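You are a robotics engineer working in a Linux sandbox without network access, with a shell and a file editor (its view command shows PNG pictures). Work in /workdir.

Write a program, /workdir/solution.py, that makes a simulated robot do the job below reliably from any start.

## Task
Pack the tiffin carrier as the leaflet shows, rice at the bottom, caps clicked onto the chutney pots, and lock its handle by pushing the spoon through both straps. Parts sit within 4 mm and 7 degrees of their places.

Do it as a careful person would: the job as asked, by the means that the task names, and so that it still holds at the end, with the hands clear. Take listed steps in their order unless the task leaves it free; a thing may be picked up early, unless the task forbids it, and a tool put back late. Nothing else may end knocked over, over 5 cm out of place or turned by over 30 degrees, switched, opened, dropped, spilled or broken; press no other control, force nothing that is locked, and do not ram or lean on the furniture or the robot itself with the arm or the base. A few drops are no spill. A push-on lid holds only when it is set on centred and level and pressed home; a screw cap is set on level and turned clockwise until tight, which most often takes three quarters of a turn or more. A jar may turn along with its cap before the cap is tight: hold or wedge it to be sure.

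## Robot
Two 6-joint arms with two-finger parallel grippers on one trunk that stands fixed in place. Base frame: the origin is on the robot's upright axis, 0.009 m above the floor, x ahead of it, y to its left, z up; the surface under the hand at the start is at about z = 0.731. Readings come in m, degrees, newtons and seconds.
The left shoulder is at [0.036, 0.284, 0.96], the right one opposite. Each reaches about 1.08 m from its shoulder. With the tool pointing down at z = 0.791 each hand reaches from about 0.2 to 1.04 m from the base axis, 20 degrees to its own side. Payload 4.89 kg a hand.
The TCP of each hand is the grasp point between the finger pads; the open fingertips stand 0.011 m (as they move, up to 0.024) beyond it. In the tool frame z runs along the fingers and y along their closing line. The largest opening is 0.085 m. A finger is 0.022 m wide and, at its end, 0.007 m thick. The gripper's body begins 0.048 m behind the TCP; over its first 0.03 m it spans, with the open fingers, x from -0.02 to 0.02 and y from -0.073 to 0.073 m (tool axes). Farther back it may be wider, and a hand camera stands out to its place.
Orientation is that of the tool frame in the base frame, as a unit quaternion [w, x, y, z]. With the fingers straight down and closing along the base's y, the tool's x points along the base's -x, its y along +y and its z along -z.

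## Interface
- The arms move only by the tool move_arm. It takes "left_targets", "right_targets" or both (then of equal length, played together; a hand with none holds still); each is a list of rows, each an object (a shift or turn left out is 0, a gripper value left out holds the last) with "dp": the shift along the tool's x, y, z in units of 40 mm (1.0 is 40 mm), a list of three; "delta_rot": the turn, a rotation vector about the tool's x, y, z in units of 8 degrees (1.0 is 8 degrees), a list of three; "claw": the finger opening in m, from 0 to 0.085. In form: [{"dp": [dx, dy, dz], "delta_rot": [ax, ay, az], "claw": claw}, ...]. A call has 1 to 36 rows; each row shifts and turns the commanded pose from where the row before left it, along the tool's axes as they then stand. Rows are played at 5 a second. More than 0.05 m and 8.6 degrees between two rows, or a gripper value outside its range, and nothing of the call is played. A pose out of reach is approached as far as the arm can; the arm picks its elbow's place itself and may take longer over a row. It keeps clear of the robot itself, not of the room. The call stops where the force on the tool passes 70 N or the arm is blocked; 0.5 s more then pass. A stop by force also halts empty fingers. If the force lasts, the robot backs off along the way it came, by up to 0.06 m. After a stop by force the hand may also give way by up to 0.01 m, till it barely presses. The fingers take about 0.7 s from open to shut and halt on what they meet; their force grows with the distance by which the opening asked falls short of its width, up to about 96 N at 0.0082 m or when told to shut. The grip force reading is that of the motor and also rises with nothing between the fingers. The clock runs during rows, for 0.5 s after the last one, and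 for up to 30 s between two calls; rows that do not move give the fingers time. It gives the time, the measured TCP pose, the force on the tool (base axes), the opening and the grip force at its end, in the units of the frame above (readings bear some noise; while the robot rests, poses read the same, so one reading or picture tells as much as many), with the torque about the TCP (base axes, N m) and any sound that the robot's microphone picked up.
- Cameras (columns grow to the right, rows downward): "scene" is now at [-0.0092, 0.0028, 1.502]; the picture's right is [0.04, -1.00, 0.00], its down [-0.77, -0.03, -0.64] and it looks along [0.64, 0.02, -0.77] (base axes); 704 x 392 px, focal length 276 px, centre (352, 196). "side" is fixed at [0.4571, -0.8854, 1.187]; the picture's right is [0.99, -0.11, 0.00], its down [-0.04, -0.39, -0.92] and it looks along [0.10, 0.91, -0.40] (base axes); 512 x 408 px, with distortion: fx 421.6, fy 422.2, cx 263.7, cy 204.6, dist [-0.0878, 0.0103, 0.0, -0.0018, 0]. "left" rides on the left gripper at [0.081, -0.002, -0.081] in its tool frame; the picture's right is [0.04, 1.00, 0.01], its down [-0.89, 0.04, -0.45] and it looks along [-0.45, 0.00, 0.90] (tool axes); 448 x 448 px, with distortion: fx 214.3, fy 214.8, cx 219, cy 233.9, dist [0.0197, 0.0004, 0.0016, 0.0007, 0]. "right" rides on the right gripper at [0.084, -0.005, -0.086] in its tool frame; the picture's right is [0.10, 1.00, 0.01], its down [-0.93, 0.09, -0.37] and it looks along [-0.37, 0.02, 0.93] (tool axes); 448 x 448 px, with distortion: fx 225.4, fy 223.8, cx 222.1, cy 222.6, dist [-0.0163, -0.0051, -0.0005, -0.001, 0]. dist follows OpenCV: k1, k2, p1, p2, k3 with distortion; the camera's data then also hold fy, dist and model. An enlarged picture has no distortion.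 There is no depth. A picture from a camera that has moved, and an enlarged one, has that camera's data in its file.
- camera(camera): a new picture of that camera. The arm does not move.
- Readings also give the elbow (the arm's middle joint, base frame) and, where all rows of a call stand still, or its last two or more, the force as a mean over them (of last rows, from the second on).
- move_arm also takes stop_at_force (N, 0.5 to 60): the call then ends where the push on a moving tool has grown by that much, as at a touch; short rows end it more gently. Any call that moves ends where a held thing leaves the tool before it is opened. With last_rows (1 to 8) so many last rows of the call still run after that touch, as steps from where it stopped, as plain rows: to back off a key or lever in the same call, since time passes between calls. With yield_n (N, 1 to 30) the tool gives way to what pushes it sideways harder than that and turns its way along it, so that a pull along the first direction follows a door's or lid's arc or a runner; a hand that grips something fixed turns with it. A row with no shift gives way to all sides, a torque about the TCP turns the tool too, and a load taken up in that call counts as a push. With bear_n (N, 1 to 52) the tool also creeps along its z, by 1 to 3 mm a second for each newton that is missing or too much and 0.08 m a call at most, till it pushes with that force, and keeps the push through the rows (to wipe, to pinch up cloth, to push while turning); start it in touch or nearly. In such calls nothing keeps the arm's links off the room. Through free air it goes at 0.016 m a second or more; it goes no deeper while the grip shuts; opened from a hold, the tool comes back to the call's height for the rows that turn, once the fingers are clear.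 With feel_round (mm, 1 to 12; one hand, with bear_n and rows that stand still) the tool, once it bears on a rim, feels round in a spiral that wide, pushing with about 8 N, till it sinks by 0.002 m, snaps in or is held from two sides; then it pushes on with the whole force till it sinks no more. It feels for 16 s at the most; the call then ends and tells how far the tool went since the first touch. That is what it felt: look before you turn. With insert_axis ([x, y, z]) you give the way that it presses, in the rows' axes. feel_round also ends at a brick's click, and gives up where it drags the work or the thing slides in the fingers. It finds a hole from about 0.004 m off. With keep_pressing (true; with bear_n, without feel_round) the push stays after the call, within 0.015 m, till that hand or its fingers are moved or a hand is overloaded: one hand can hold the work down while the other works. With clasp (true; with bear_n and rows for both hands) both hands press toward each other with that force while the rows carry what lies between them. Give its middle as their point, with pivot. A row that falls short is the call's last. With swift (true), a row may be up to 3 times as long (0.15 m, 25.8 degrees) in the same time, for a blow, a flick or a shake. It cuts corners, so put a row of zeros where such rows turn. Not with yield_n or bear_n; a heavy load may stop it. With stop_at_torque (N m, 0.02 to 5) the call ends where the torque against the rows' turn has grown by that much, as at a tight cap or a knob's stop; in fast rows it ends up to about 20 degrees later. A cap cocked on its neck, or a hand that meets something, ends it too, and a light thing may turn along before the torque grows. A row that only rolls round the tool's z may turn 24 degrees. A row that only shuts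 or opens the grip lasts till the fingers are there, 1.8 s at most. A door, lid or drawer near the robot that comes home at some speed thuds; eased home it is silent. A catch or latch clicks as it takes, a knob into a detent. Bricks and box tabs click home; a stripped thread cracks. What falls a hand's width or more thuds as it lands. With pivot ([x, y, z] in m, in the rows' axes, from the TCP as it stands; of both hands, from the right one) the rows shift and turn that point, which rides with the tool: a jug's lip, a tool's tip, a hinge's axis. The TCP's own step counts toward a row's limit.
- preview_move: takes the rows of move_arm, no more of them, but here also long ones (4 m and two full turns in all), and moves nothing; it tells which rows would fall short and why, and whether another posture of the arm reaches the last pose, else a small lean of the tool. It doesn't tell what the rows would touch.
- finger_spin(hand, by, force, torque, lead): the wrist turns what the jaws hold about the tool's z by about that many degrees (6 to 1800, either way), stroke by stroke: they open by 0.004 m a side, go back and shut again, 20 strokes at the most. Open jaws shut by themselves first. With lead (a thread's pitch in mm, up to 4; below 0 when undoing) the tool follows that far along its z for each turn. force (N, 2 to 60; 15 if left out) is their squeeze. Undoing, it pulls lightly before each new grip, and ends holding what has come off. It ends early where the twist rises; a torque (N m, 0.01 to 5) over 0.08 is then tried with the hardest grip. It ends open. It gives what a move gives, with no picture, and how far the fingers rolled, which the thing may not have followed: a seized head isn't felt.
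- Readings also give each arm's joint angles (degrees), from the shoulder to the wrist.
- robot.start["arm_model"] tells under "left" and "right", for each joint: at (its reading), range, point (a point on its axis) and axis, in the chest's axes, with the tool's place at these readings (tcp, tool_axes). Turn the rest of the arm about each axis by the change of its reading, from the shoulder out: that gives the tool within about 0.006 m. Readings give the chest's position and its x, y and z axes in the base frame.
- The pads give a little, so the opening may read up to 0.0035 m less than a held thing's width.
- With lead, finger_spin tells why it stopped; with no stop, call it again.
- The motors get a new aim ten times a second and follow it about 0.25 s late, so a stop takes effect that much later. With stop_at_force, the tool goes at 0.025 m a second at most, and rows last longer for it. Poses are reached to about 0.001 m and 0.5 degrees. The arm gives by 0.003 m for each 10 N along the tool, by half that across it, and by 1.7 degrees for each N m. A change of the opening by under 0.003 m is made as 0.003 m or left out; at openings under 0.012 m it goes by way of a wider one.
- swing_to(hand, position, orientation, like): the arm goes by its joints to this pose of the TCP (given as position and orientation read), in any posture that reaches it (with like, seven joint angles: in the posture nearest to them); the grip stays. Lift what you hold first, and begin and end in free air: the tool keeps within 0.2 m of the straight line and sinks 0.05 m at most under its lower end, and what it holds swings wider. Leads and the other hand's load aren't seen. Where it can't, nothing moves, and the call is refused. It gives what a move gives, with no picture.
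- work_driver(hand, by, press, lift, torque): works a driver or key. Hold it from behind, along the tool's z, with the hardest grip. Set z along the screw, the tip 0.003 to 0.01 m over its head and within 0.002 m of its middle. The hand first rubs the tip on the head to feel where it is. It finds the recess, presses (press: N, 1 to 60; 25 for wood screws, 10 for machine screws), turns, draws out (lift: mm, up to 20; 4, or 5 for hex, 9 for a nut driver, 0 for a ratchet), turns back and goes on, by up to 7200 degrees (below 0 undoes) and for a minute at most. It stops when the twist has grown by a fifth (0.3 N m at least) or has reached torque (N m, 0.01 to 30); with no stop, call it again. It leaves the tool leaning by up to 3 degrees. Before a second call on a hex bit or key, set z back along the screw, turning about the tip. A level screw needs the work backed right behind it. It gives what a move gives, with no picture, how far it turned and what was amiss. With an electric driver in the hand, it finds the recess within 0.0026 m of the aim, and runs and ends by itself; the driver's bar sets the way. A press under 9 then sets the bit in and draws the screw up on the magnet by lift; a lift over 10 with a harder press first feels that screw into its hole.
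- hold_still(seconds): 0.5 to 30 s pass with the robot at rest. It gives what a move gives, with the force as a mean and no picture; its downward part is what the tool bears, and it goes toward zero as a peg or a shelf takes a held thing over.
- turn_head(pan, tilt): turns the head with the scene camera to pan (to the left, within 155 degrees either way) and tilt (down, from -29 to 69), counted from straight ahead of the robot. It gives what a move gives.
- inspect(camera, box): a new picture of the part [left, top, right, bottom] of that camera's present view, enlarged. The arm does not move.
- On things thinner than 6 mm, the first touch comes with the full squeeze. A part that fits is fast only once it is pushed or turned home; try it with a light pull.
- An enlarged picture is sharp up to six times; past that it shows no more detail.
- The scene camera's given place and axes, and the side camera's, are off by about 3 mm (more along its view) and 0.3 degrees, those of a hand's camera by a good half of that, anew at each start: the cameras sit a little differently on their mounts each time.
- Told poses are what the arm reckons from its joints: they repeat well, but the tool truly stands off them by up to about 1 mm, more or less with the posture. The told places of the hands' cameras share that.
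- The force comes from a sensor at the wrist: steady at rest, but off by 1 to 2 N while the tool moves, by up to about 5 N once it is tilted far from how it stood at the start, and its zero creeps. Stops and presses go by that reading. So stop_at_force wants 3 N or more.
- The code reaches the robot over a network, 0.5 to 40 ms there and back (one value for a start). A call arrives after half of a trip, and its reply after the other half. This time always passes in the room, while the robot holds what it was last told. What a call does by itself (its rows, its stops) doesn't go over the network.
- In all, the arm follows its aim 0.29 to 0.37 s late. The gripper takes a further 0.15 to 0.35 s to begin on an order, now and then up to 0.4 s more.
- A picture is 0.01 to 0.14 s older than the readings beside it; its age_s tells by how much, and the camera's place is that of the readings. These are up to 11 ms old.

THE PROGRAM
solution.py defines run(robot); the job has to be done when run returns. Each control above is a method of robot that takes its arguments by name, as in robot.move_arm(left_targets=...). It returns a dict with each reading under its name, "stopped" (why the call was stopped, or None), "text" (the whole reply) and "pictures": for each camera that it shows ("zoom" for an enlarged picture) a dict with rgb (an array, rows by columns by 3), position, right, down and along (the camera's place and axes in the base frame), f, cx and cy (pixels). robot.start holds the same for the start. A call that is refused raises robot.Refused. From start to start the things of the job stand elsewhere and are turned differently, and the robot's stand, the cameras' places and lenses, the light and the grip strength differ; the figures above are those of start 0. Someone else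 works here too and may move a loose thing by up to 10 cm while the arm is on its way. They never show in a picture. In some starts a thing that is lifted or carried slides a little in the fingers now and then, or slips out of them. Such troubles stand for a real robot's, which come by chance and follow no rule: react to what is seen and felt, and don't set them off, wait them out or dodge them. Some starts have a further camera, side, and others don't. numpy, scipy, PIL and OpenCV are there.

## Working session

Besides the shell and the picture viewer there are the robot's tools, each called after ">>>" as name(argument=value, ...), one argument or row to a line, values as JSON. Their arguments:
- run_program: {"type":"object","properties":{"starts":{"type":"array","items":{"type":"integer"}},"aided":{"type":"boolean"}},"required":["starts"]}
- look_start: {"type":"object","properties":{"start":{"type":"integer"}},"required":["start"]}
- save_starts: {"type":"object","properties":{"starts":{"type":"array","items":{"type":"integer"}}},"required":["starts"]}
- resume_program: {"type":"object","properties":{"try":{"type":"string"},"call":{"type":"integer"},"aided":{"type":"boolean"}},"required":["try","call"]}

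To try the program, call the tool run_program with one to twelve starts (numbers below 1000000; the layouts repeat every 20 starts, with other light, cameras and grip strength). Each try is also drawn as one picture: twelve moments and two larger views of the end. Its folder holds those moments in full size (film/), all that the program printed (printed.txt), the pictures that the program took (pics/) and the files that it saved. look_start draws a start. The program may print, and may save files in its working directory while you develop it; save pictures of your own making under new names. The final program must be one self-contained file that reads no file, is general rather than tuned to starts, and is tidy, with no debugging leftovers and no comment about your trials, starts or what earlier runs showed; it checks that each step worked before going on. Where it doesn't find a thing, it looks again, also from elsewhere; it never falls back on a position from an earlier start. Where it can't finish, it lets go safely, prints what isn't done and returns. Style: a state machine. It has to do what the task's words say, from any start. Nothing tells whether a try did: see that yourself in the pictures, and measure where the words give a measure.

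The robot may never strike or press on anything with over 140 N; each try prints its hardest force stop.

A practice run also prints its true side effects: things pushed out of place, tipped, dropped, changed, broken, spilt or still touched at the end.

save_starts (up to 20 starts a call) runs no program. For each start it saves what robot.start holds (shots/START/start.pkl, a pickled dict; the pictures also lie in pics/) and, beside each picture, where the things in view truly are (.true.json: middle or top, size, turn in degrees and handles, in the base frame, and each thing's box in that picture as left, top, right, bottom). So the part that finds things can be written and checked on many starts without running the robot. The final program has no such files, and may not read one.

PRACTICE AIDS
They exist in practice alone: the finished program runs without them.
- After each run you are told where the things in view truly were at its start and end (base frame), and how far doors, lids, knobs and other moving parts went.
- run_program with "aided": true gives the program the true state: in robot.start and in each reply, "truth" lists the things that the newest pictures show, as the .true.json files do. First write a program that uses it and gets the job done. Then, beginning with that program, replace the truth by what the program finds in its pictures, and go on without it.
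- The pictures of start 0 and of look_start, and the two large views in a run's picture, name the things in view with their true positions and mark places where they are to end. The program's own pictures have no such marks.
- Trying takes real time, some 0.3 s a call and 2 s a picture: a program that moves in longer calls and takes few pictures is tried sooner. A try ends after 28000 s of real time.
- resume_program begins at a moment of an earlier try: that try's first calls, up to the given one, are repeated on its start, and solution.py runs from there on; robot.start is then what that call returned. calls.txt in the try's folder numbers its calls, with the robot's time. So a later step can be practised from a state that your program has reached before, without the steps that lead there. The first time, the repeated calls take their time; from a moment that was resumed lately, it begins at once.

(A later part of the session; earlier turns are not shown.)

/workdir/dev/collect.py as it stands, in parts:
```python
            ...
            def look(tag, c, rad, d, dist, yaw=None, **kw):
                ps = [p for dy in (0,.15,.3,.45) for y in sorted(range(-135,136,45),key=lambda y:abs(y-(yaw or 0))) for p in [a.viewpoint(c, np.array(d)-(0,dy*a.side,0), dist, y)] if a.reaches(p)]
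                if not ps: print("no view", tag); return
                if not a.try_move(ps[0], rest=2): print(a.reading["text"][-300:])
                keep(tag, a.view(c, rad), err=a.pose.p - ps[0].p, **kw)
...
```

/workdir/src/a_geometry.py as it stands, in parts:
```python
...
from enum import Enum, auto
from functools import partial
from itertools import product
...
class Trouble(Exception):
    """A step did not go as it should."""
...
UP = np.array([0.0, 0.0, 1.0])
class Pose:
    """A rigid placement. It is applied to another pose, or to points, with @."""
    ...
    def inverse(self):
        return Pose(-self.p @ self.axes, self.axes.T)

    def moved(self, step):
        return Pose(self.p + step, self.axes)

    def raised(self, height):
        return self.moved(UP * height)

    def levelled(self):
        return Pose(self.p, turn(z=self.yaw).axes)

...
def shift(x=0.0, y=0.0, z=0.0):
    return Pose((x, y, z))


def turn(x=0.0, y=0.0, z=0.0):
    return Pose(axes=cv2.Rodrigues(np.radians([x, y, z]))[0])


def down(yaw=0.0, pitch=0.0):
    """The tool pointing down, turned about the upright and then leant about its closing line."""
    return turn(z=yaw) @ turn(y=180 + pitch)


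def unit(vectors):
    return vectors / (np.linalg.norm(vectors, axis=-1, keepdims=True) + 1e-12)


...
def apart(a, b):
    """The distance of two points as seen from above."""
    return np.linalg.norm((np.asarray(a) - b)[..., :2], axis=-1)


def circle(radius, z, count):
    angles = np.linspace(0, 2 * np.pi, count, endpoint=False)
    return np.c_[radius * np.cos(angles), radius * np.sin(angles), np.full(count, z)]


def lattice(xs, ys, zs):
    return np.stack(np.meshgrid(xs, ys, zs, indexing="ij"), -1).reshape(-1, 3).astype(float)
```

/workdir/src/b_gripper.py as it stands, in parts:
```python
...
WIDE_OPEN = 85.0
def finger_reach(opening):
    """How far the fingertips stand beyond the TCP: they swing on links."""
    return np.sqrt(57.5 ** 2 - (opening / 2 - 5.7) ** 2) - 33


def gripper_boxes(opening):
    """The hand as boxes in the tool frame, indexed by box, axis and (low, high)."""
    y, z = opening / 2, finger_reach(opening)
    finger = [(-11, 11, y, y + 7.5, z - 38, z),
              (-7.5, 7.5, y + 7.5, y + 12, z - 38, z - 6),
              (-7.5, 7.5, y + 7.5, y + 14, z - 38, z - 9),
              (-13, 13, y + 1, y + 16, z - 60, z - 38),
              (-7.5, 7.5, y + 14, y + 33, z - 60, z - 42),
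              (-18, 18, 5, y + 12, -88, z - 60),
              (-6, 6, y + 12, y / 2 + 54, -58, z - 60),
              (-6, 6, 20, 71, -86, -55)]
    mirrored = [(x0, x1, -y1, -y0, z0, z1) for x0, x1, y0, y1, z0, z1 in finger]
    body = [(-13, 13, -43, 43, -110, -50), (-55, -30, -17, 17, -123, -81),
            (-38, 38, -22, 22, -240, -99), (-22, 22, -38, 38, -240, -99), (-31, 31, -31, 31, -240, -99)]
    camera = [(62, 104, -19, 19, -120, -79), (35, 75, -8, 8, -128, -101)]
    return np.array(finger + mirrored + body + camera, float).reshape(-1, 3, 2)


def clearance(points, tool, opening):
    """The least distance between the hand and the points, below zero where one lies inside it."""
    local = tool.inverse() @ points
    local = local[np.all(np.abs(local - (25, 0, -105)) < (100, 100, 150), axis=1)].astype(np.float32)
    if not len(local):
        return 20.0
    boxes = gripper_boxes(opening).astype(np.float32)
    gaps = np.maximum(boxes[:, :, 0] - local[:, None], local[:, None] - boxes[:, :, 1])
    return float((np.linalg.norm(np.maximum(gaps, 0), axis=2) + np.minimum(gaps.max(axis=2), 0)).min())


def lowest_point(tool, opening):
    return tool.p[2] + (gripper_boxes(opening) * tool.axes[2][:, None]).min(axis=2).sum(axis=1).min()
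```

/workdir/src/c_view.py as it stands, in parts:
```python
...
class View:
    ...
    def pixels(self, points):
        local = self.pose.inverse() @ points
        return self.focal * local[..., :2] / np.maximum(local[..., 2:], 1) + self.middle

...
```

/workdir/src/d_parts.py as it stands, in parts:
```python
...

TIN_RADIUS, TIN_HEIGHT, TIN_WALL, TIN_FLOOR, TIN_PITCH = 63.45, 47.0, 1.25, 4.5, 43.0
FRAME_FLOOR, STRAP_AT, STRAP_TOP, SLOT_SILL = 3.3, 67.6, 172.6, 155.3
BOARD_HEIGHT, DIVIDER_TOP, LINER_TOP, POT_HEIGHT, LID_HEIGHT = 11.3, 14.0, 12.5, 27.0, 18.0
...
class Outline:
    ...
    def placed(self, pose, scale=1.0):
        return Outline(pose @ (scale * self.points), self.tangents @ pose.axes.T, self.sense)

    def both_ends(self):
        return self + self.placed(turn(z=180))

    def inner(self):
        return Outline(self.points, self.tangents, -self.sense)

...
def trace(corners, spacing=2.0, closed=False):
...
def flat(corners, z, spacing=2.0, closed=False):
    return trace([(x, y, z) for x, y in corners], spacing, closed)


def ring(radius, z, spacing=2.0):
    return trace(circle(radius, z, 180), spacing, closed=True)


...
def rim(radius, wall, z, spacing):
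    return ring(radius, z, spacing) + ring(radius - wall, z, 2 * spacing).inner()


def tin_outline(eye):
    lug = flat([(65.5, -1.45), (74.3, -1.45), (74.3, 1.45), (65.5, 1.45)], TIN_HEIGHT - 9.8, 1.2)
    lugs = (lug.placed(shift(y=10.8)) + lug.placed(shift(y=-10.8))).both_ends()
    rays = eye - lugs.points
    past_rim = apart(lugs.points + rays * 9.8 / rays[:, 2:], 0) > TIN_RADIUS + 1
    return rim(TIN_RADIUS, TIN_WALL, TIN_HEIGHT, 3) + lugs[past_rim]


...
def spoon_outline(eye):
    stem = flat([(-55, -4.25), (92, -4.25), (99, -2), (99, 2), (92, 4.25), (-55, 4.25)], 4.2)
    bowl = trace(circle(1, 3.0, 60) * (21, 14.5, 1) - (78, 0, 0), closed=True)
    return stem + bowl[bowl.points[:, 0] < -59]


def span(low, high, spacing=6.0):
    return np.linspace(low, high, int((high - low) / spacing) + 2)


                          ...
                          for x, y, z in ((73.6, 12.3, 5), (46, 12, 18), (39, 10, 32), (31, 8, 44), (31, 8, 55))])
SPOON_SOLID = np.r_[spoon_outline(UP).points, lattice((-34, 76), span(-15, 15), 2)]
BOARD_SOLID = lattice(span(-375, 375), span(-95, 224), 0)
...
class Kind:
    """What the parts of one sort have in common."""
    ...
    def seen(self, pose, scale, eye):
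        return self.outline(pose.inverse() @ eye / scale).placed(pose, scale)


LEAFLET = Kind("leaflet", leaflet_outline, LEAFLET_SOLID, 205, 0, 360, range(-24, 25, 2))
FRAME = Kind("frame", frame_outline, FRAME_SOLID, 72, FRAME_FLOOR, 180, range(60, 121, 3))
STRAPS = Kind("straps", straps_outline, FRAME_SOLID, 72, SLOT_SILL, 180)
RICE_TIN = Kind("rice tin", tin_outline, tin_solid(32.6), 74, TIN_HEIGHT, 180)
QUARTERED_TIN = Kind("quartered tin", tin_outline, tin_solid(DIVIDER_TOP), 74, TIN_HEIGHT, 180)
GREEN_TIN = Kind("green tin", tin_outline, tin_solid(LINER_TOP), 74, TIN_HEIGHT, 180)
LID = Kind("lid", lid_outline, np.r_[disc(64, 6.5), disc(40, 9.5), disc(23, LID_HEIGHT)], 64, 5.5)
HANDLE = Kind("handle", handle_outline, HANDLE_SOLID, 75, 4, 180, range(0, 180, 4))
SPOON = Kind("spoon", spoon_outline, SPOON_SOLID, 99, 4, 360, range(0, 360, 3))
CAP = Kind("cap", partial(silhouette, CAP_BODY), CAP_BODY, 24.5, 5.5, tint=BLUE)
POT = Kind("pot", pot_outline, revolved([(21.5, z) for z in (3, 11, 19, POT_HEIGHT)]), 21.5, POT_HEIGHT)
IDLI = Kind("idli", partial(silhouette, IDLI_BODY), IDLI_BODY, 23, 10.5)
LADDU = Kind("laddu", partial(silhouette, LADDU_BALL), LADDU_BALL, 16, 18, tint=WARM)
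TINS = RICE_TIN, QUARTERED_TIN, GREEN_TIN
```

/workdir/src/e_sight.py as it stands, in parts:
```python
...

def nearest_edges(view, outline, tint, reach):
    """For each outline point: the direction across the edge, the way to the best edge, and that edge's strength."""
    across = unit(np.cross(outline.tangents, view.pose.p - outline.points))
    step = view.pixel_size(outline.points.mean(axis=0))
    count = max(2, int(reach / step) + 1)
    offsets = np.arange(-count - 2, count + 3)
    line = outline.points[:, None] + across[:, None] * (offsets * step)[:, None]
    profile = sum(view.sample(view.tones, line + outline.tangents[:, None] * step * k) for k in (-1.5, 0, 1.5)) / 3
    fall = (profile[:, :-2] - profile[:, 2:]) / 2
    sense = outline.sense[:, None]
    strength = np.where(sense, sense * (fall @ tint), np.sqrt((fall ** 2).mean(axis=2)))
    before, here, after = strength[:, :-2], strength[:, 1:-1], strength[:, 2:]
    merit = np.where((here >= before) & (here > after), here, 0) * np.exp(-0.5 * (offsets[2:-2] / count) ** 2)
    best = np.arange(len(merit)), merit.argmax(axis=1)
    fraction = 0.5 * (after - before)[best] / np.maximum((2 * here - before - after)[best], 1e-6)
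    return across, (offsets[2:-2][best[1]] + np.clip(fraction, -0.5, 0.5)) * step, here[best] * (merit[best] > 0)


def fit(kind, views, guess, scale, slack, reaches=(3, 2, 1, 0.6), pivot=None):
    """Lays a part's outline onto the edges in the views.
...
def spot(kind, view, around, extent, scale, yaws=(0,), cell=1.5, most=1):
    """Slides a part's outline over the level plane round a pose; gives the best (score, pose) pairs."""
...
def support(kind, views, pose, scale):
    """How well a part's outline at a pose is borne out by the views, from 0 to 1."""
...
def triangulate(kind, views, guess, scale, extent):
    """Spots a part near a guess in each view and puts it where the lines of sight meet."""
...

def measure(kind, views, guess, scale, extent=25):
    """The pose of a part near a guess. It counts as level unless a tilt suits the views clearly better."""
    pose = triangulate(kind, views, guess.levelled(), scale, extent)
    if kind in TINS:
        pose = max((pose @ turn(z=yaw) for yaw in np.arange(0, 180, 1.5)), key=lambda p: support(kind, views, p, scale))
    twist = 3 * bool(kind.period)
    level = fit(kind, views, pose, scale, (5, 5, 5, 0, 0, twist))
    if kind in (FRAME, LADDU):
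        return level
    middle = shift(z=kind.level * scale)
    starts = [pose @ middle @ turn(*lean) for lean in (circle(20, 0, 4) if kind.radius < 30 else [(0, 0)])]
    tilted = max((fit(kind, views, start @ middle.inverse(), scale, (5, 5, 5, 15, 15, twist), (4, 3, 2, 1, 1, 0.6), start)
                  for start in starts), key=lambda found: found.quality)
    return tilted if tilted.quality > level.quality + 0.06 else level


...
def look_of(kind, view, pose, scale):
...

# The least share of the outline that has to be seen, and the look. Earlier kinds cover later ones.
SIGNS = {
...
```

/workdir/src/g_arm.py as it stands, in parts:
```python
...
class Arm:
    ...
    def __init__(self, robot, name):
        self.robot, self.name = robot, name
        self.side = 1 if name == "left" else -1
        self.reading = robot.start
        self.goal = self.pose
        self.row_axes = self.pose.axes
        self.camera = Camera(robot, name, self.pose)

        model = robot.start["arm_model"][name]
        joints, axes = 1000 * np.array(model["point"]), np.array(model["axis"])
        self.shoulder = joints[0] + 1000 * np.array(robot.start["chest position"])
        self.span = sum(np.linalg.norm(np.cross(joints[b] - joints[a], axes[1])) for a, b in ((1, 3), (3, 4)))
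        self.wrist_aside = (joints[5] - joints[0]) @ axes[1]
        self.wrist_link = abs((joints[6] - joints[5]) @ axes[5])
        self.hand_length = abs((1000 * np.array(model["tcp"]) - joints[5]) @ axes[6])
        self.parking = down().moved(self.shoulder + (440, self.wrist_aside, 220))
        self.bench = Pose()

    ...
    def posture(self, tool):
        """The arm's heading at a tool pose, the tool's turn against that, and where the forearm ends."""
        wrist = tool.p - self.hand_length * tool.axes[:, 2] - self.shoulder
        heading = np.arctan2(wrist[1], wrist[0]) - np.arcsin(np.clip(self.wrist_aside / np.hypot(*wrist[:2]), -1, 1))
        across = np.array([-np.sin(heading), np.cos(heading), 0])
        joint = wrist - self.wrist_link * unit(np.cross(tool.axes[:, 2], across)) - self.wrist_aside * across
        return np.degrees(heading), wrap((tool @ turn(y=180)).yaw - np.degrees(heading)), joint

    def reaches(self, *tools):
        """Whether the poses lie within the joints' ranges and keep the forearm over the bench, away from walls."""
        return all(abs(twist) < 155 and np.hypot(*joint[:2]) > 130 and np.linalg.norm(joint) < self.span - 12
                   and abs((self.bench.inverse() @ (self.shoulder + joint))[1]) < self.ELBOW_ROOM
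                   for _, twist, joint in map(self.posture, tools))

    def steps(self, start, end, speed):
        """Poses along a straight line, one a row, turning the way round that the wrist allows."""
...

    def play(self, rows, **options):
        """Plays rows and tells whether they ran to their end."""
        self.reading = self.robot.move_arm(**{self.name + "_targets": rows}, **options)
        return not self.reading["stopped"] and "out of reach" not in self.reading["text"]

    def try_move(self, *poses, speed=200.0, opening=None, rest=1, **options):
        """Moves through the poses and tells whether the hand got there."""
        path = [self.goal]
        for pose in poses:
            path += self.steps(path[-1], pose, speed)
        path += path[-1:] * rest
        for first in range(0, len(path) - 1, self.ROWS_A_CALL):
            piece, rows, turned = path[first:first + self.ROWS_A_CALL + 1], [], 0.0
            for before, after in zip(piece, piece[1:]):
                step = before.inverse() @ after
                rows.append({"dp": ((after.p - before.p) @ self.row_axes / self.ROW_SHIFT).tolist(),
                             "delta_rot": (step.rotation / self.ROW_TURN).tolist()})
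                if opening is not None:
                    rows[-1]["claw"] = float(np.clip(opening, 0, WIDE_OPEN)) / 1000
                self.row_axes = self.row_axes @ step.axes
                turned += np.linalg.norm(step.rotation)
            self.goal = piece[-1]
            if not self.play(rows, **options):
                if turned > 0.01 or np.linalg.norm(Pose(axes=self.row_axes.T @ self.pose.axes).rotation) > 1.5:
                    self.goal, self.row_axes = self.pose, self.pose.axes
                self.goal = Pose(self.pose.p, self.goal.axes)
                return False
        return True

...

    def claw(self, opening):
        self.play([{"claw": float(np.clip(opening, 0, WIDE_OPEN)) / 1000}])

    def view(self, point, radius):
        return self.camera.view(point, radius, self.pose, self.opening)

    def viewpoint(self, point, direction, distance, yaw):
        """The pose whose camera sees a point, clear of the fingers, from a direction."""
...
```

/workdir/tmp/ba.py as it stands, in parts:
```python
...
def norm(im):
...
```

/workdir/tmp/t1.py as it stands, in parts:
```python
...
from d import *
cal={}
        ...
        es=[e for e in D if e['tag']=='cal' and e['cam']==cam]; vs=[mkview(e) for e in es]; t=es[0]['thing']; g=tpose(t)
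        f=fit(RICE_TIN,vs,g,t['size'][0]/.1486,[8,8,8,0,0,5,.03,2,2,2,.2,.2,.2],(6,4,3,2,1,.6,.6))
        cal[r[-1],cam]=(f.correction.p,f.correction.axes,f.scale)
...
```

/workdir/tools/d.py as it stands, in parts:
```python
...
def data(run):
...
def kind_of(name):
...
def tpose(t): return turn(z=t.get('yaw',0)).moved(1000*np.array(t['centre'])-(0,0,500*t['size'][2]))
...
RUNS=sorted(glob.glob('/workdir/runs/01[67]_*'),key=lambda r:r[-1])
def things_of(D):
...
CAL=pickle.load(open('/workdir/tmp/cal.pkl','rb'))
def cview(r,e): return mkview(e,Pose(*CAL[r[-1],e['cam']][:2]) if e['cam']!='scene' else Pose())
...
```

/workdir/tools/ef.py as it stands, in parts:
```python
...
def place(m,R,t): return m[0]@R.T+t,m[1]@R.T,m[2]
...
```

```bash
cd /workdir && python - <<'E'
s=open('src/d_parts.py').read()
s=s.replace("ring(radius - wall, z, 2 * spacing).inner()","ring(radius - wall, z, spacing).inner()")
s=s.replace("""    return rim(TIN_RADIUS, TIN_WALL, TIN_HEIGHT, 3) + lugs[past_rim]""","""    return TIN_RIM + TIN_LUGS[past_rim]""")
s=s.replace('''def tin_outline(eye):
    lug = flat([(65.5, -1.45), (74.3, -1.45), (74.3, 1.45), (65.5, 1.45)], TIN_HEIGHT - 9.8, 1.2)
    lugs = (lug.placed(shift(y=10.8)) + lug.placed(shift(y=-10.8))).both_ends()
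    rays = eye - lugs.points
    past_rim = apart(lugs.points + rays''','''TIN_RIM = rim(TIN_RADIUS, TIN_WALL, TIN_HEIGHT, 3.5)
TIN_LUG = flat([(65.5, -1.45), (74.3, -1.45), (74.3, 1.45), (65.5, 1.45)], TIN_HEIGHT - 9.8, 1.2)
TIN_LUGS = (TIN_LUG.placed(shift(y=10.8)) + TIN_LUG.placed(shift(y=-10.8))).both_ends()


def tin_outline(eye):
    rays = eye - TIN_LUGS.points
    past_rim = apart(TIN_LUGS.points + rays''')
s=s.replace('''    stem = flat([(-55, -4.25), (92, -4.25), (99, -2), (99, 2), (92, 4.25), (-55, 4.25)], 4.2)
    bowl = trace(circle(1, 3.0, 60) * (21, 14.5, 1) - (78, 0, 0), closed=True)
    return stem + bowl[bowl.points[:, 0] < -59]''','''    stem = flat([(55, 4.25), (-92, 4.25), (-99, 2), (-99, -2), (-92, -4.25), (55, -4.25)], 4.2)
    bowl = trace(circle(1, 3.0, 60) * (21, 14.5, 1) + (78, 0, 0), closed=True)
    return stem + bowl[bowl.points[:, 0] > 59]''')
s=s.replace("lattice((-34, 76), span(-15, 15), 2)","lattice((-76, 34), span(-15, 15), 2)")
s=s.replace('RICE_TIN = Kind(','ANY_TIN = Kind("tin", lambda eye: TIN_RIM, TIN_RIM.points, 74, TIN_HEIGHT)\nRICE_TIN = Kind(')
s=s.replace('''        return self.outline(pose.inverse() @ eye / scale).placed(pose, scale)
''','''        return self.outline(pose.inverse() @ eye / scale).placed(pose, scale)

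    @property
    def plain(self):
        """The kind without the details that are too small to spot it by."""
        return ANY_TIN if self in TINS else self
''')
open('src/d_parts.py','w').write(s)

s=open('src/e_sight.py').read()
s=s.replace("def measure(kind, views, guess, scale, extent=25):","def measure(kind, views, guess, scale, extent=25, twist=90):")
s=s.replace('''    pose = triangulate(kind, views, guess.levelled(), scale, extent)
    if kind in TINS:
        pose = max((pose @ turn(z=yaw) for yaw in np.arange(0, 180, 1.5)), key=lambda p: support(kind, views, p, scale))
''','''    pose = triangulate(kind.plain, views, guess.levelled(), scale, extent)
    if kind in TINS:
        pose = max((pose @ turn(z=yaw) for yaw in span(-twist, twist, 1.5)), key=lambda p: support(kind, views, p, scale))
''')
i=s.index("# The least share")
s=s[:i]+'''# How many parts there are of each kind, the least score of their outline, and their look. The larger come first.
SIGNS = {
    LEAFLET: (1, 0.60, lambda look: True),
    FRAME: (1, 0.70, lambda look: look.roughness < 0.3),
    LID: (1, 0.72, lambda look: look.roughness < 0.17),
    RICE_TIN: (1, 0.45, lambda look: look.warmth > 0.22 and look.roughness > 0.3),
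    GREEN_TIN: (1, 0.45, lambda look: look.green > 0.075),
    QUARTERED_TIN: (1, 0.45, lambda look: look.warmth <= 0.22 and look.green <= 0.075 and look.roughness >= 0.17),
    SPOON: (1, 0.75, lambda look: True),
    HANDLE: (1, 0.65, lambda look: True),
    CAP: (2, 0.35, lambda look: look.warmth < -0.15),
    POT: (2, 0.50, lambda look: look.warmth > 0.15 and look.green < -0.07),
    LADDU: (2, 0.60, lambda look: look.warmth > 0.3),
    IDLI: (4, 0.33, lambda look: abs(look.warmth) <= 0.15 and look.contrast > 1.3 and look.roughness < 0.25),
}


def recognise(kind, view, around, extent, scale):
    """The (score, pose) of all that looks like a part of a kind, on the level plane round a point."""
    count, least, suits = SIGNS[kind]
    cell = 4 if kind is LEAFLET else 2.5 if len(kind.yaws) > 1 else 1.5
    for score, pose in spot(kind.plain, view, Pose(around), extent, scale, kind.yaws, cell, 4 * count):
        if score > least and suits(look_of(kind, view, pose, scale)):
            found = fit(kind.plain, [view], pose, scale, (4, 4, 0, 0, 0, 3 * bool(kind.plain.period), 0.03))
            if (score + found.quality) / 2 > least:
                yield (score + found.quality) / 2, found.pose
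'''
open('src/e_sight.py','w').write(s)

s=open('src/g_arm.py').read()
s=s.replace("self.bench = Pose()","self.board = turn(z=90)\n        self.clicked = False")
s=s.replace("abs((self.bench.inverse() @ (self.shoulder + joint))[1])","abs((self.board.inverse() @ (self.shoulder + joint))[0])")
s=s.replace('''**options)
        return not self.reading''','''**options)
        self.clicked |= "snap" in self.reading["text"].partition("heard:")[2]
        return not self.reading''')
s=s.replace('''            path += self.steps(path[-1], pose, speed)
        path += path[-1:] * rest
''','''            path += self.steps(path[-1], pose, speed) + [pose] * rest
''')
s=s.replace('''    def claw(self, opening):''','''    def feel(self, pose, force, speed=20.0, near=0.0):
        """Moves until the hand meets something that doesn't give; returns how far short of the pose it is."""
        short = np.inf
        while not self.try_move(pose, speed=speed, stop_at_force=force):
            before, short = short, np.linalg.norm(pose.p - self.pose.p)
            if "force" not in str(self.reading["stopped"]):
                raise Trouble(f"the {self.name} arm was stopped on its way")
            if short < near or short > before - 0.7:
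                return short
        return 0.0

    def claw(self, opening):''')
open('src/g_arm.py','w').write(s)

s=open('src/b_gripper.py').read()
i=s.index("def clearance")
s=s[:i]+'''def lowest_point(tool, opening):
    return tool.p[2] + (gripper_boxes(opening) * tool.axes[2][:, None]).min(axis=2).sum(axis=1).min()


def clearances(obstacles, tool, opening):
    """The hand's distance from each set of points, as far as 20, leaving out what lies well below it."""
    boxes, floor = gripper_boxes(opening), lowest_point(tool, opening) - 1.5
    distances = np.full(len(obstacles), 20.0)
    for index, points in enumerate(obstacles):
        local = tool.inverse() @ points[points[:, 2] > floor]
        local = local[np.all(np.abs(local - (25, 0, -105)) < (100, 95, 155), axis=1), None].astype(np.float32)
        gaps = np.maximum(np.maximum(boxes[:, :, 0] - local, local - boxes[:, :, 1]), 0)
        distances[index] = np.sqrt(np.einsum("ijk,ijk->ij", gaps, gaps).min(initial=400))
    return distances
'''
s=s.replace("def gripper_boxes(opening):","@lru_cache(8)\ndef gripper_boxes(opening):").replace("camera, float).reshape","camera, np.float32).reshape")
open('src/b_gripper.py','w').write(s)
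s=open('src/a_geometry.py').read()
s=s.replace("from functools import partial","from functools import lru_cache, partial")
open('src/a_geometry.py','w').write(s)
E
cat > src/f_bench.py <<'E'


# ------------------------------------------------------------------------------------------- what is on the bench

@dataclass(eq=False)
class Part:
    kind: Kind
    pose: Pose
    loose: bool = True
    tries: int = 0


class Bench:
    """Where the parts are, as last seen. The board's frame is that of the carrier: x to the left, y to the robot."""

    def __init__(self, frame_pose, scale):
        self.board, self.scale = frame_pose, scale
        self.frame = Part(FRAME, frame_pose, loose=False)
        self.parts = [self.frame]

    def loose(self, kind=None):
        return [part for part in self.parts if part.loose and kind in (None, part.kind)]

    def solid(self, part):
        return part.pose @ (self.scale * part.kind.solid)

    def obstacles(self, point, but=None):
        """Points on each thing that stands within a hand's length of a place."""
        solids = [self.solid(part) for part in self.parts if part is not but] + [self.board @ (self.scale * BOARD_SOLID)]
        return [points for solid in solids if len(points := solid[apart(solid, point) < 220])]

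    @property
    def table(self):
        return self.board.p[2] - BOARD_HEIGHT * self.scale

    @property
    def safe_height(self):
        """Nothing but the leaflet reaches this high."""
        return max(self.solid(part)[:, 2].max() for part in self.parts if part.kind is not LEAFLET) + 16

    def aside(self, point):
        """How far a point lies to the left of the carrier."""
        return (self.board.inverse() @ point)[0]

    def in_carrier(self, point):
        return apart(point, self.frame.pose.p) < TIN_RADIUS * self.scale

    def covered(self, view, point, parts):
        """Whether a view shows a point within the outline of one of the parts."""
        pixel = tuple(map(float, view.pixels(point)))
        outlines = (part.kind.plain.seen(part.pose, self.scale, view.pose.p) for part in parts)
        hulls = [self.solid(part) if part.kind is LEAFLET else outline.points[outline.sense > 0]
                 for part, outline in zip(parts, outlines)]
        return any(cv2.pointPolygonTest(cv2.convexHull(np.float32(view.pixels(hull))), pixel, False) > 0 for hull in hulls)

    def notice(self, sights):
        """Takes in what is new in some (view, middle, extent), and forgets the places that parts have left."""
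        larger = []
        for kind, (count, _, _) in SIGNS.items():
            fixed = [part for part in self.parts if not part.loose]
            count -= sum(part.kind is kind for part in fixed)
            if count == 0 or kind is LEAFLET:
                continue
            finds = [(score, pose) for view, around, extent in sights
                     for score, pose in recognise(kind, view, around, extent, self.scale)
                     if np.all(np.abs(self.board.inverse() @ pose.p) < (570, 340, 100))
                     and not self.covered(view, pose.p + UP * kind.level, fixed + larger)]
            seen = []
            for _, pose in sorted(finds, key=lambda find: -find[0]):
                known = [part for part in self.loose(kind) if apart(part.pose.p, pose.p) < 24]
                if not known and len(seen) < count:
                    known = [Part(kind, pose)]
                    self.parts += known
                seen += [part for part in known if part not in seen]
            gone = [part for part in self.loose(kind) if part not in seen and (len(seen) == count or any(
                np.all(np.abs(part.pose.p - around)[:2] < extent) for _, around, extent in sights))]
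            for part in gone[:max(len(self.loose(kind)) - count, 0)]:
                self.parts.remove(part)
            larger += self.loose(kind)

    def free_spot(self, part):
        """A place on the board with room round it, near the middle if possible."""
        spots = self.board @ (self.scale * lattice(span(-300, 300, 15), span(-20, 150, 15), 0))
        others = np.vstack([self.solid(other)[::3] for other in self.parts if other is not part])
        merits = [min(apart(others, spot).min() - part.kind.radius, 50) + 0.1 * apart(spot, self.board.p)
                  - 0.12 * abs(self.aside(spot)) for spot in spots]
        return Pose(spots[np.argmax(merits)], self.board.axes)
E
cat > src/h_plan.py <<'E'


# ---------------------------------------------------------------------------------------------------- planning

@dataclass
class Hold:
    """How the parts of a kind are gripped and set down."""
    points: list            # the places between the pads, the best first; the fingers close along their y
    width: float
    squeeze: float          # how much less than the width the fingers are told
    bite: float             # how far the fingertips pass the point
    below: float            # how far below the point a corner of a fingertip may reach
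    pitches: tuple          # the leans of the hand that will do, the best first
    sink: float = 1.5       # how far the hand is sent past the seat; soft food is let go above it
    leans: tuple = (0,)     # the leans with which the part may be let go

    @property
    def soft(self):
        return self.sink < 0

    def grips(self, scale):
        """Each (cost, point, tool pose) in the part's frame."""
        for (rank, point), pitch in product(enumerate(self.points), self.pitches):
            lean = np.radians(abs(pitch))
            bite = min(self.bite * scale, (self.below * scale - 11 * np.sin(lean)) / np.cos(lean))
            point = Pose(scale * point.p, point.axes)
            yield (0.04 * (rank // 2) + 0.004 * abs(pitch - self.pitches[0]), point,
                   point @ down(0, pitch) @ shift(z=bite - finger_reach(self.width * scale)))


RIM_POINTS = [turn(z=yaw) @ shift(0, y, TIN_HEIGHT) for yaw in (0, 25, -25) for y in (62.8, -62.8)]
HOLDS = {
    RICE_TIN: Hold(RIM_POINTS, 3.5, 10, 12, 12, (0,), 2.0),
    QUARTERED_TIN: Hold(RIM_POINTS, 3.5, 10, 17, 17, (0,), 2.0),
    GREEN_TIN: Hold(RIM_POINTS, 3.5, 10, 17, 17, (0,), 2.0),
    IDLI: Hold([shift(z=11.5)], 45.9, 2.2, 4.5, 10, (0, 12, -12, 24, -24), -1.5, (0, 12, -12)),
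    POT: Hold([shift(z=21)], 43, 2.2, 8, 9.5, (0, 8, -8, 16, -16)),
    CAP: Hold([shift(z=8.5)], 48.8, 2.5, 6, 6, (0, 8, -8, 16, -16), 0.5),
    LADDU: Hold([shift(z=15.5)], 31.5, 1.0, 7, 13, (0, 10, -10, 20, -20, 30, -30), -1.5, (0, 10, -10)),
    LID: Hold([shift(z=16)], 47.3, 4.5, 4, 4, (0, 8, -8)),
    HANDLE: Hold([shift(10, 0, 48)], 16.8, 9, 9, 20, (45, 55, 35)),
    SPOON: Hold([shift(78, 0, 3)], 28.6, 29, 2, 9, (40, 30), 0.0),
}


@dataclass
class Step:
    """A line of the leaflet: a part, the earlier step whose part carries it, and its seat on that part."""
    name: str
    kind: Kind
    base: str
    seat: Pose


STEPS = [
    Step("rice tin", RICE_TIN, "frame", shift(z=FRAME_FLOOR)),
    Step("quartered tin", QUARTERED_TIN, "rice tin", shift(z=TIN_PITCH)),
    *(Step(f"idli {n}", IDLI, "quartered tin", turn(z=135 + 90 * n) @ shift(36.5, 0, TIN_FLOOR)) for n in (1, 2, 3, 4)),
    Step("green tin", GREEN_TIN, "quartered tin", shift(z=TIN_PITCH)),
    *(Step(f"pot {n}", POT, "green tin", shift(0, y, TIN_FLOOR)) for n, y in ((1, -31.5), (2, 31.5))),
    *(Step(f"cap {n}", CAP, f"pot {n}", shift(z=20.6)) for n in (1, 2)),
    *(Step(f"laddu {n}", LADDU, "green tin", shift(x, 0, TIN_FLOOR)) for n, x in ((1, 38.7), (2, -38.7))),
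    Step("lid", LID, "green tin", shift(z=TIN_HEIGHT - 4.5)),
    Step("handle", HANDLE, "frame", shift(z=150)),
    Step("spoon", SPOON, "handle", shift(-17, 0, 4.2) @ turn(z=180)),
]


@dataclass
class Route:
    """The way from the safe height to a tool pose: freely as far as the hover, by feel from there on."""
    top: Pose
    hover: Pose
    goal: Pose


@dataclass
class Plan:
    arm: Arm
    grip: Pose              # the tool in the part's frame
    rest: Pose              # the part in its seat's frame, as it is let go
    way: np.ndarray         # from the seat to the hover
    cost: float


def aloft(arm, bench, tool, load=None):
    """The pose raised until hand and load are at the safe height, and leant to the shoulder if the reach is short."""
    load = np.zeros((1, 3)) if load is None else load
    low = min(lowest_point(tool, 10), (tool @ load)[:, 2].min())
    axis = unit(np.cross(UP, arm.shoulder - tool.p))
    for lean in range(0, 16, 3):
        dip = np.linalg.norm(load, axis=1).max() * np.sin(np.radians(lean))
        pose = Pose(tool.p, turn(*lean * axis).axes @ tool.axes).raised(max(bench.safe_height + dip - low, 0))
        if arm.reaches(pose):
            break
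    return pose


def route(arm, bench, goal, way, load):
    return Route(aloft(arm, bench, goal.moved(way), load), goal.moved(way), goal)


def risk(obstacles, tools, opening):
    """A cost that grows as the hand comes near things, and is infinite where it would touch one."""
    gaps = np.min([clearances(obstacles, tool, opening) for tool in tools], axis=0)
    return np.inf if gaps.min(initial=20) < 1 else np.exp(-gaps / 4).sum()


def safest(arm, bench, obstacles, options, opening, load):
    """The best of some (cost, goal, way, label), as (cost with the route's risk, way, label)."""
    ranked = sorted(((cost + risk(obstacles, [goal], opening), cost, goal, way, label) for cost, goal, way, label in options
                     if arm.reaches(goal, goal.moved(way)) and lowest_point(goal, opening) > bench.table - 1),
                    key=lambda option: option[0])
    best = np.inf, None, None
    for least, cost, goal, way, label in ranked:
        if least > best[0] - 0.01 or least == np.inf:
            break
        path = route(arm, bench, goal, way, load)
        if arm.reaches(path.top):
            cost += risk(obstacles, arm.steps(path.top, path.hover, 150) + arm.steps(path.hover, goal, 90), opening)
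            best = min(best, (cost, way, label), key=lambda option: option[0])
    return best


LIFT, OPEN_TO_TAKE, OPEN_TO_LEAVE = 45 * UP, 10.0, 3.5


def ways_in(bench, kind, seat, goal):
    """The ways from a goal to its hover that suit a kind of part."""
    if not bench.in_carrier(seat.p):
        return [LIFT]
    if kind is SPOON:
        return [seat.axes[:, 0] * 165 * bench.scale]
    if kind.radius > 30:
        return [UP * (bench.board.p[2] + STRAP_TOP * bench.scale + 8 - seat.p[2])]
    height = (30 if kind is CAP else 50) * bench.scale
    return [UP * height] + [unit(UP - goal.axes[:, 2]) * height] * (kind is IDLI)


def plan_transfer(arm, bench, part, seat):
    """The safest grip with which an arm can both take a part and set it on a seat, if there is one."""
    kind, hold, scale = part.kind, HOLDS[part.kind], bench.scale
    turns = [turn(z=yaw) for yaw in range(0, 360, kind.period or 15)]
    here, there = bench.obstacles(part.pose.p, part), bench.obstacles(seat.p, part)
    width, best = hold.width * scale, None
    for cost, point, grip in hold.grips(scale):
        load = grip.inverse() @ (scale * kind.solid)
        taking, _, turned = safest(arm, bench, here, [(cost, part.pose @ t @ grip, LIFT, t) for t in turns],
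                                   width + OPEN_TO_TAKE, load)
        if taking >= (best.cost if best else np.inf):
            continue
        options = []
        for lean in hold.leans:
            rest = point @ turn(y=lean) @ point.inverse()
            height = 0.15 * abs(lean) - hold.sink
            if hold.soft and bench.in_carrier(seat.p):
                height = max(height, (DIVIDER_TOP - TIN_FLOOR) * scale + 1.6 - lowest_point(rest @ grip, width))
            for at in (t @ rest.raised(height) for t in turns):
                goal = seat @ at @ grip
                options += [(taking + 0.006 * abs(lean), goal, way, at) for way in ways_in(bench, kind, seat, goal)]
        total, way, rest = safest(arm, bench, there, options, max(width + OPEN_TO_LEAVE, 12), load)
        if total < (best.cost if best else np.inf):
            best = Plan(arm, turned @ grip, rest @ turned.inverse(), way, total)
    return best


def vantages(arm, bench, point, directions, distance=300, yaw=None):
    """Poses from which an arm's camera sees a point, leaning the directions towards the arm as far as need be."""
    inward = unit((arm.parking.p - point) * (1, 1, 0))
    leaflets = [bench.solid(part) for part in bench.parts if part.kind is LEAFLET]
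    yaw = sum(arm.posture(arm.goal)[:2]) if yaw is None else yaw

    def free(pose):
        return (arm.reaches(pose) and lowest_point(pose, 10) > bench.safe_height
                and clearances(leaflets, pose, WIDE_OPEN).min(initial=20) >= 20)

    for lean in np.arange(0, 1.5, 0.15):
        poses = [next(filter(free, (arm.viewpoint(point, direction + lean * inward, distance + further, yaw + change)
                                    for further in (0, 40, 90) for change in sorted(range(-165, 181, 15), key=abs))), None)
                 for direction in np.array(directions)]
        if all(poses):
            return poses
    raise Trouble(f"the {arm.name} camera can't get a view of that place")
E
cat > tmp/t10.py <<'E'
import sys; sys.path.insert(0,'tools')
from d import *
import time
for r in RUNS:
    t0=time.time()
    D,_=data(r); T=things_of(D); s=CAL[r[-1],'left'][2]; z=tpose([t for t in T if 'rice' in t['name']][0]).p[2]
    S=[(cview(r,e),np.array([x,y,745.]),(170,200)) for e,(x,y) in zip([e for e in D if e['tag']=='scene'],product((470,780),(-370,0,370)))]
    sc,pose,ss=max(((sc,p,k) for k in np.arange(.93,1.14,.02) for v,a,ex in S[1::3] for sc,p in recognise(FRAME,v,a,ex,k)),key=lambda x:x[0])
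    t1=time.time()
    B=Bench(pose,ss)
    lf=max(((sc,p) for v,a,ex in S[4:5] for sc,p in recognise(LEAFLET,v,B.board@(0,-170,0),(90,120),ss)),key=lambda x:x[0]); B.parts.append(Part(LEAFLET,lf[1],False))
    B.notice(S)
    err=[min([apart(tpose(t).p,p.pose.p) for t in T if kind_of(t['name']) is p.kind]) for p in B.loose()]
    print(r[-1],'%.2f %.2f (%.3f)'%(sc,ss,s),pose.p,round(pose.yaw,1),'leaf',round(lf[0],2),B.board.inverse()@lf[1].p,len(err),np.round(max(err)),'%.1f %.1f'%(t1-t0,time.time()-t1))
E
sed -i 's/fit(RICE_TIN,vs,g/fit(ANY_TIN,vs,g/; s/8,8,8,0,0,5/8,8,8,0,0,0/' tmp/t1.py; python tmp/t1.py | cut -c1-130; python tmp/t10.py
```

```text
0 left 7 [ 0.91  0.88 -0.93] 0.0 s 1.0059 (1.000) q 0.93 z 740.6 [3.14 1.51 3.3 ] [-0.11  0.06 -0.11]
0 right 7 [ 0.06 -0.17 -0.36] 0.0 s 1.0044 (1.000) q 0.77 z 741.1 [-1.86 -1.14 -0.07] [-0.03  0.08 -0.02]
1 left 7 [-0.28  0.05 -1.55] 0.0 s 1.0499 (1.045) q 0.76 z 757.0 [-1.24  0.88  1.76] [-0.11  0.17  0.1 ]
1 right 7 [-1.49 -0.31  0.19] 0.0 s 1.0455 (1.045) q 0.89 z 758.7 [-0.41 -1.67 -1.19] [-0.09 -0.03 -0.01]
2 left 7 [ 0.56  0.14 -0.16] 0.0 s 0.9987 (1.000) q 0.87 z 744.8 [0.61 0.75 1.07] [ 0.08 -0.15 -0.08]
2 right 7 [ 0.44 -0.06 -0.08] 0.0 s 0.9944 (1.000) q 0.79 z 744.9 [ 1.02 -2.27 -4.32] [-0.14 -0.06  0.04]
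3 left 7 [ 0.58 -0.38 -1.16] 0.0 s 1.0159 (1.015) q 0.93 z 749.3 [ 1.26  0.9  -0.99] [-0.06  0.09 -0.05]
3 right 7 [-0.63 -0.66 -1.13] 0.0 s 1.0179 (1.015) q 0.91 z 749.4 [-0.53 -0.92 -0.94] [-0.26  0.11 -0.06]
4 left 7 [ 0.47  0.2  -0.59] 0.0 s 1.0317 (1.030) q 0.93 z 752.4 [2.25 2.97 1.7 ] [ 0.14 -0.02  0.02]
4 right 7 [ 0.86  0.6  -0.48] 0.0 s 1.0338 (1.030) q 0.77 z 752.5 [-1.07 -0.05  1.14] [ 0.04 -0.05  0.06]
6 left 7 [-0.01 -1.11 -1.65] 0.0 s 1.0353 (1.030) q 0.89 z 755.4 [0.03 0.56 1.55] [-0.4   0.18  0.07]
6 right 7 [ 0.53  0.18 -0.39] 0.0 s 1.0285 (1.030) q 0.95 z 756.6 [-0.35 -0.53 -2.14] [ 0.09 -0.04  0.06]
7 left 7 [-0.05 -0.1  -0.22] 0.0 s 1.0747 (1.066) q 0.93 z 746.8 [0.98 0.31 3.27] [-0.09  0.06  0.09]
7 right 7 [ 0.81  0.11 -0.4 ] 0.0 s 1.0689 (1.066) q 0.78 z 746.6 [-1.25 -1.76 -0.23] [ 0.11 -0.16  0.02]
9 left 7 [ 0.53  1.04 -0.4 ] 0.0 s 1.0694 (1.066) q 0.90 z 750.6 [-0.18 -0.06 -0.86] [-0.12  0.04 -0.08]
9 right 7 [-0.87  0.27 -0.89] 0.0 s 1.0711 (1.066) q 0.84 z 750.1 [-1.55 -0.75  0.03] [-0.1   0.03  0.02]
{'left': (array([2.94, 1.35, 4.32]), array([-0.09,  0.03, -0.11])), 'right': (array([-1.78, -1.12,  0.57]), array([-0.02,  0.03,  
0 0.84 0.97 (1.006) [691.49  28.38 745.  ] 92.3 leaf 0.85 [ -42.78 -161.25    0.  ] 13 19.0 1.2 3.8
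1 0.87 1.03 (1.050) [641.27  17.68 745.  ] 92.6 leaf 0.87 [  -3.06 -142.63    0.  ] 14 18.0 1.2 3.8
2 0.85 0.97 (0.999) [632.33 -36.32 745.  ] 86.5 leaf 0.81 [   3.28 -175.36    0.  ] 14 149.0 1.3 3.7
3 0.85 1.01 (1.016) [653.29  27.13 745.  ] 95.7 leaf 0.84 [  24.94 -161.51    0.  ] 15 146.0 1.3 3.7
4 0.91 1.01 (1.032) [700.07  -0.15 745.  ] 84.0 leaf 0.92 [  30.86 -164.49    0.  ] 14 105.0 1.0 3.5
6 0.85 1.03 (1.035) [720.44  26.42 745.  ] 89.6 leaf 0.92 [  93.04 -178.41    0.  ] 15 15.0 1.0 3.6
7 0.87 1.05 (1.075) [682.21 -29.63 745.  ] 92.1 leaf 0.95 [  22.82 -178.97    0.  ] 14 11.0 1.2 3.5
9 0.89 1.05 (1.069) [806.6  -39.06 745.  ] 84.5 leaf 0.91 [ -43.86 -175.5     0.  ] 13 12.0 1.0 3.8
```

```bash
cd /workdir && python - <<'E'
import re
s=open('src/e_sight.py').read()
s=s.replace('''            if (score + found.quality) / 2 > least:
                yield (score + found.quality) / 2, found.pose''','''            found.quality = (score + found.quality) / 2
            if found.quality > least:
                yield found''').replace('"""The (score, pose) of all that','"""A fit for all that')
s=s.replace('''def nearest_edges''','''def best_of(fits):
    return max(fits, key=lambda found: found.quality, default=None)


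def nearest_edges''')
s=s.replace('''    tilted = max((fit(kind, views, start @ middle.inverse(), scale, (5, 5, 5, 15, 15, twist), (4, 3, 2, 1, 1, 0.6), start)
                  for start in starts), key=lambda found: found.quality)''','''    tilted = best_of(fit(kind, views, start @ middle.inverse(), scale, (5, 5, 5, 15, 15, twist), (4, 3, 2, 1, 1, 0.6), start)
                     for start in starts)''')
open('src/e_sight.py','w').write(s)
s=open('src/f_bench.py').read()
s=s.replace('''            finds = [(score, pose) for view, around, extent in sights
                     for score, pose in recognise(kind, view, around, extent, self.scale)
                     if np.all(np.abs(self.board.inverse() @ pose.p) < (570, 340, 100))
                     and not self.covered(view, pose.p + UP * kind.level, fixed + larger)]
            seen = []
            for _, pose in sorted(finds, key=lambda find: -find[0]):
                known = [part for part in self.loose(kind) if apart(part.pose.p, pose.p) < 24]
                if not known and len(seen) < count:
                    known = [Part(kind, pose)]''','''            finds = [find for view, around, extent in sights for find in recognise(kind, view, around, extent, self.scale)
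                     if np.all(np.abs(self.board.inverse() @ find.pose.p) < (570, 340, 100))
                     and not self.covered(view, find.pose.p + UP * kind.level, fixed + larger)]
            seen = []
            for find in sorted(finds, key=lambda find: -find.quality):
                known = [part for part in self.loose(kind) if apart(part.pose.p, find.pose.p) < 24]
                if not known and len(seen) < count:
                    known = [Part(kind, find.pose)]''')
open('src/f_bench.py','w').write(s)
E
sed -i 's/= 63.45, 47.0/= 63.6, 47.0/' src/d_parts.py
cat > tmp/t10.py <<'E'
import sys; sys.path.insert(0,'tools')
from d import *
import time
for r in RUNS:
    D,_=data(r); T=things_of(D); s=CAL[r[-1],'left'][2]; z=tpose([t for t in T if 'rice' in t['name']][0]).p[2]
    for zz in (742,z):
        t0=time.time()
        S=[(cview(r,e),np.array([x,y,zz]),(170,200)) for e,(x,y) in zip([e for e in D if e['tag']=='scene'],product((470,780),(-370,0,370)))]
        f=best_of(f for k in np.arange(.92,1.14,.02) for v,a,ex in S[1::3] for f in recognise(FRAME,v,a,ex,k))
        t1=time.time(); ss=f.scale if zz!=z else s
        B=Bench(f.pose,ss)
        lf=best_of(recognise(LEAFLET,S[4][0],B.board@(0,-170,0),(90,160),ss)); B.parts.append(Part(LEAFLET,lf.pose,False))
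        B.notice(S)
        err=[min([apart(tpose(t).p,p.pose.p) for t in T if kind_of(t['name']) is p.kind]) for p in B.loose()]
        miss=[(t['name'],t['centre'],t['tilt']) for t in T if not any(apart(tpose(t).p,p.pose.p)<30 for p in B.loose(kind_of(t['name'])))]
        print(r[-1],'%.2f %.3f (%.3f)'%(f.quality,f.scale,s),round(f.pose.yaw,1),'leaf',round(lf.quality,2),len(err),np.round(max(e for e in err if e<30)),[(p.kind.name,p.pose.p) for p,e in zip(B.loose(),err) if e>30],miss)
E
python tmp/t1.py >/dev/null; python tmp/t10.py
```

```text
0 0.84 1.000 (1.004) 92.3 leaf 0.92 16 16.0 [] []
0 0.84 1.001 (1.004) 92.3 leaf 0.93 16 15.0 [] []
1 0.87 1.068 (1.048) 92.6 leaf 0.66 16 21.0 [] []
1 0.88 1.047 (1.048) 92.6 leaf 0.88 16 11.0 [] []
2 0.85 0.999 (0.996) 86.5 leaf 0.87 16 14.0 [] []
2 0.85 0.995 (0.996) 86.5 leaf 0.88 16 16.0 [] []
3 0.84 1.035 (1.014) 95.7 leaf 0.88 16 17.0 [] []
3 0.85 1.024 (1.014) 95.7 leaf 0.92 16 11.0 [] []
4 0.90 1.038 (1.029) 84.0 leaf 0.72 16 13.0 [] []
4 0.91 1.023 (1.029) 84.0 leaf 0.94 16 8.0 [] []
6 0.86 1.053 (1.033) 89.6 leaf 0.89 16 19.0 [] []
6 0.85 1.032 (1.033) 89.6 leaf 0.89 16 16.0 [] []
7 0.87 1.079 (1.072) 92.1 leaf 0.82 16 12.0 [] []
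7 0.86 1.072 (1.072) 92.1 leaf 0.84 16 13.0 [] []
9 0.89 1.082 (1.067) 84.5 leaf 0.8 16 14.0 [] []
9 0.88 1.069 (1.067) 84.5 leaf 0.8 16 16.0 [] []
```

```bash
cd /workdir && df -h . | tail -1; du -sh runs/017_start0 runs/017_start0/pics; ls runs/017_start0/pics | head -5; ls runs/017_start0/pics | wc -l; head -8 runs/017_start0/calls.txt; python -c "
import pickle;print(len(pickle.load(open('runs/017_start0/data.pkl','rb'))[0]))"; cat runs/017_start0/printed.txt | tail -3 | cut -c1-300; free -g | head -2; python -V
```

```text
/dev/vda        252G  2.5G   79G   4% /
63M	runs/017_start0
000_left.json
000_left.png
000_right.json
000_right.png
000_scene.json
144
1 0.1 s camera
2 0.1 s camera
3 0.1 s camera
4 1.8 s move_arm
5 3.4 s move_arm
6 3.4 s inspect
7 3.5 s inspect
8 3.5 s inspect
64
real 105 s, cpu 2 s
               total        used        free      shared  buff/cache   available
Mem:               3           0           3           0           0           3
Python 3.13.15
```

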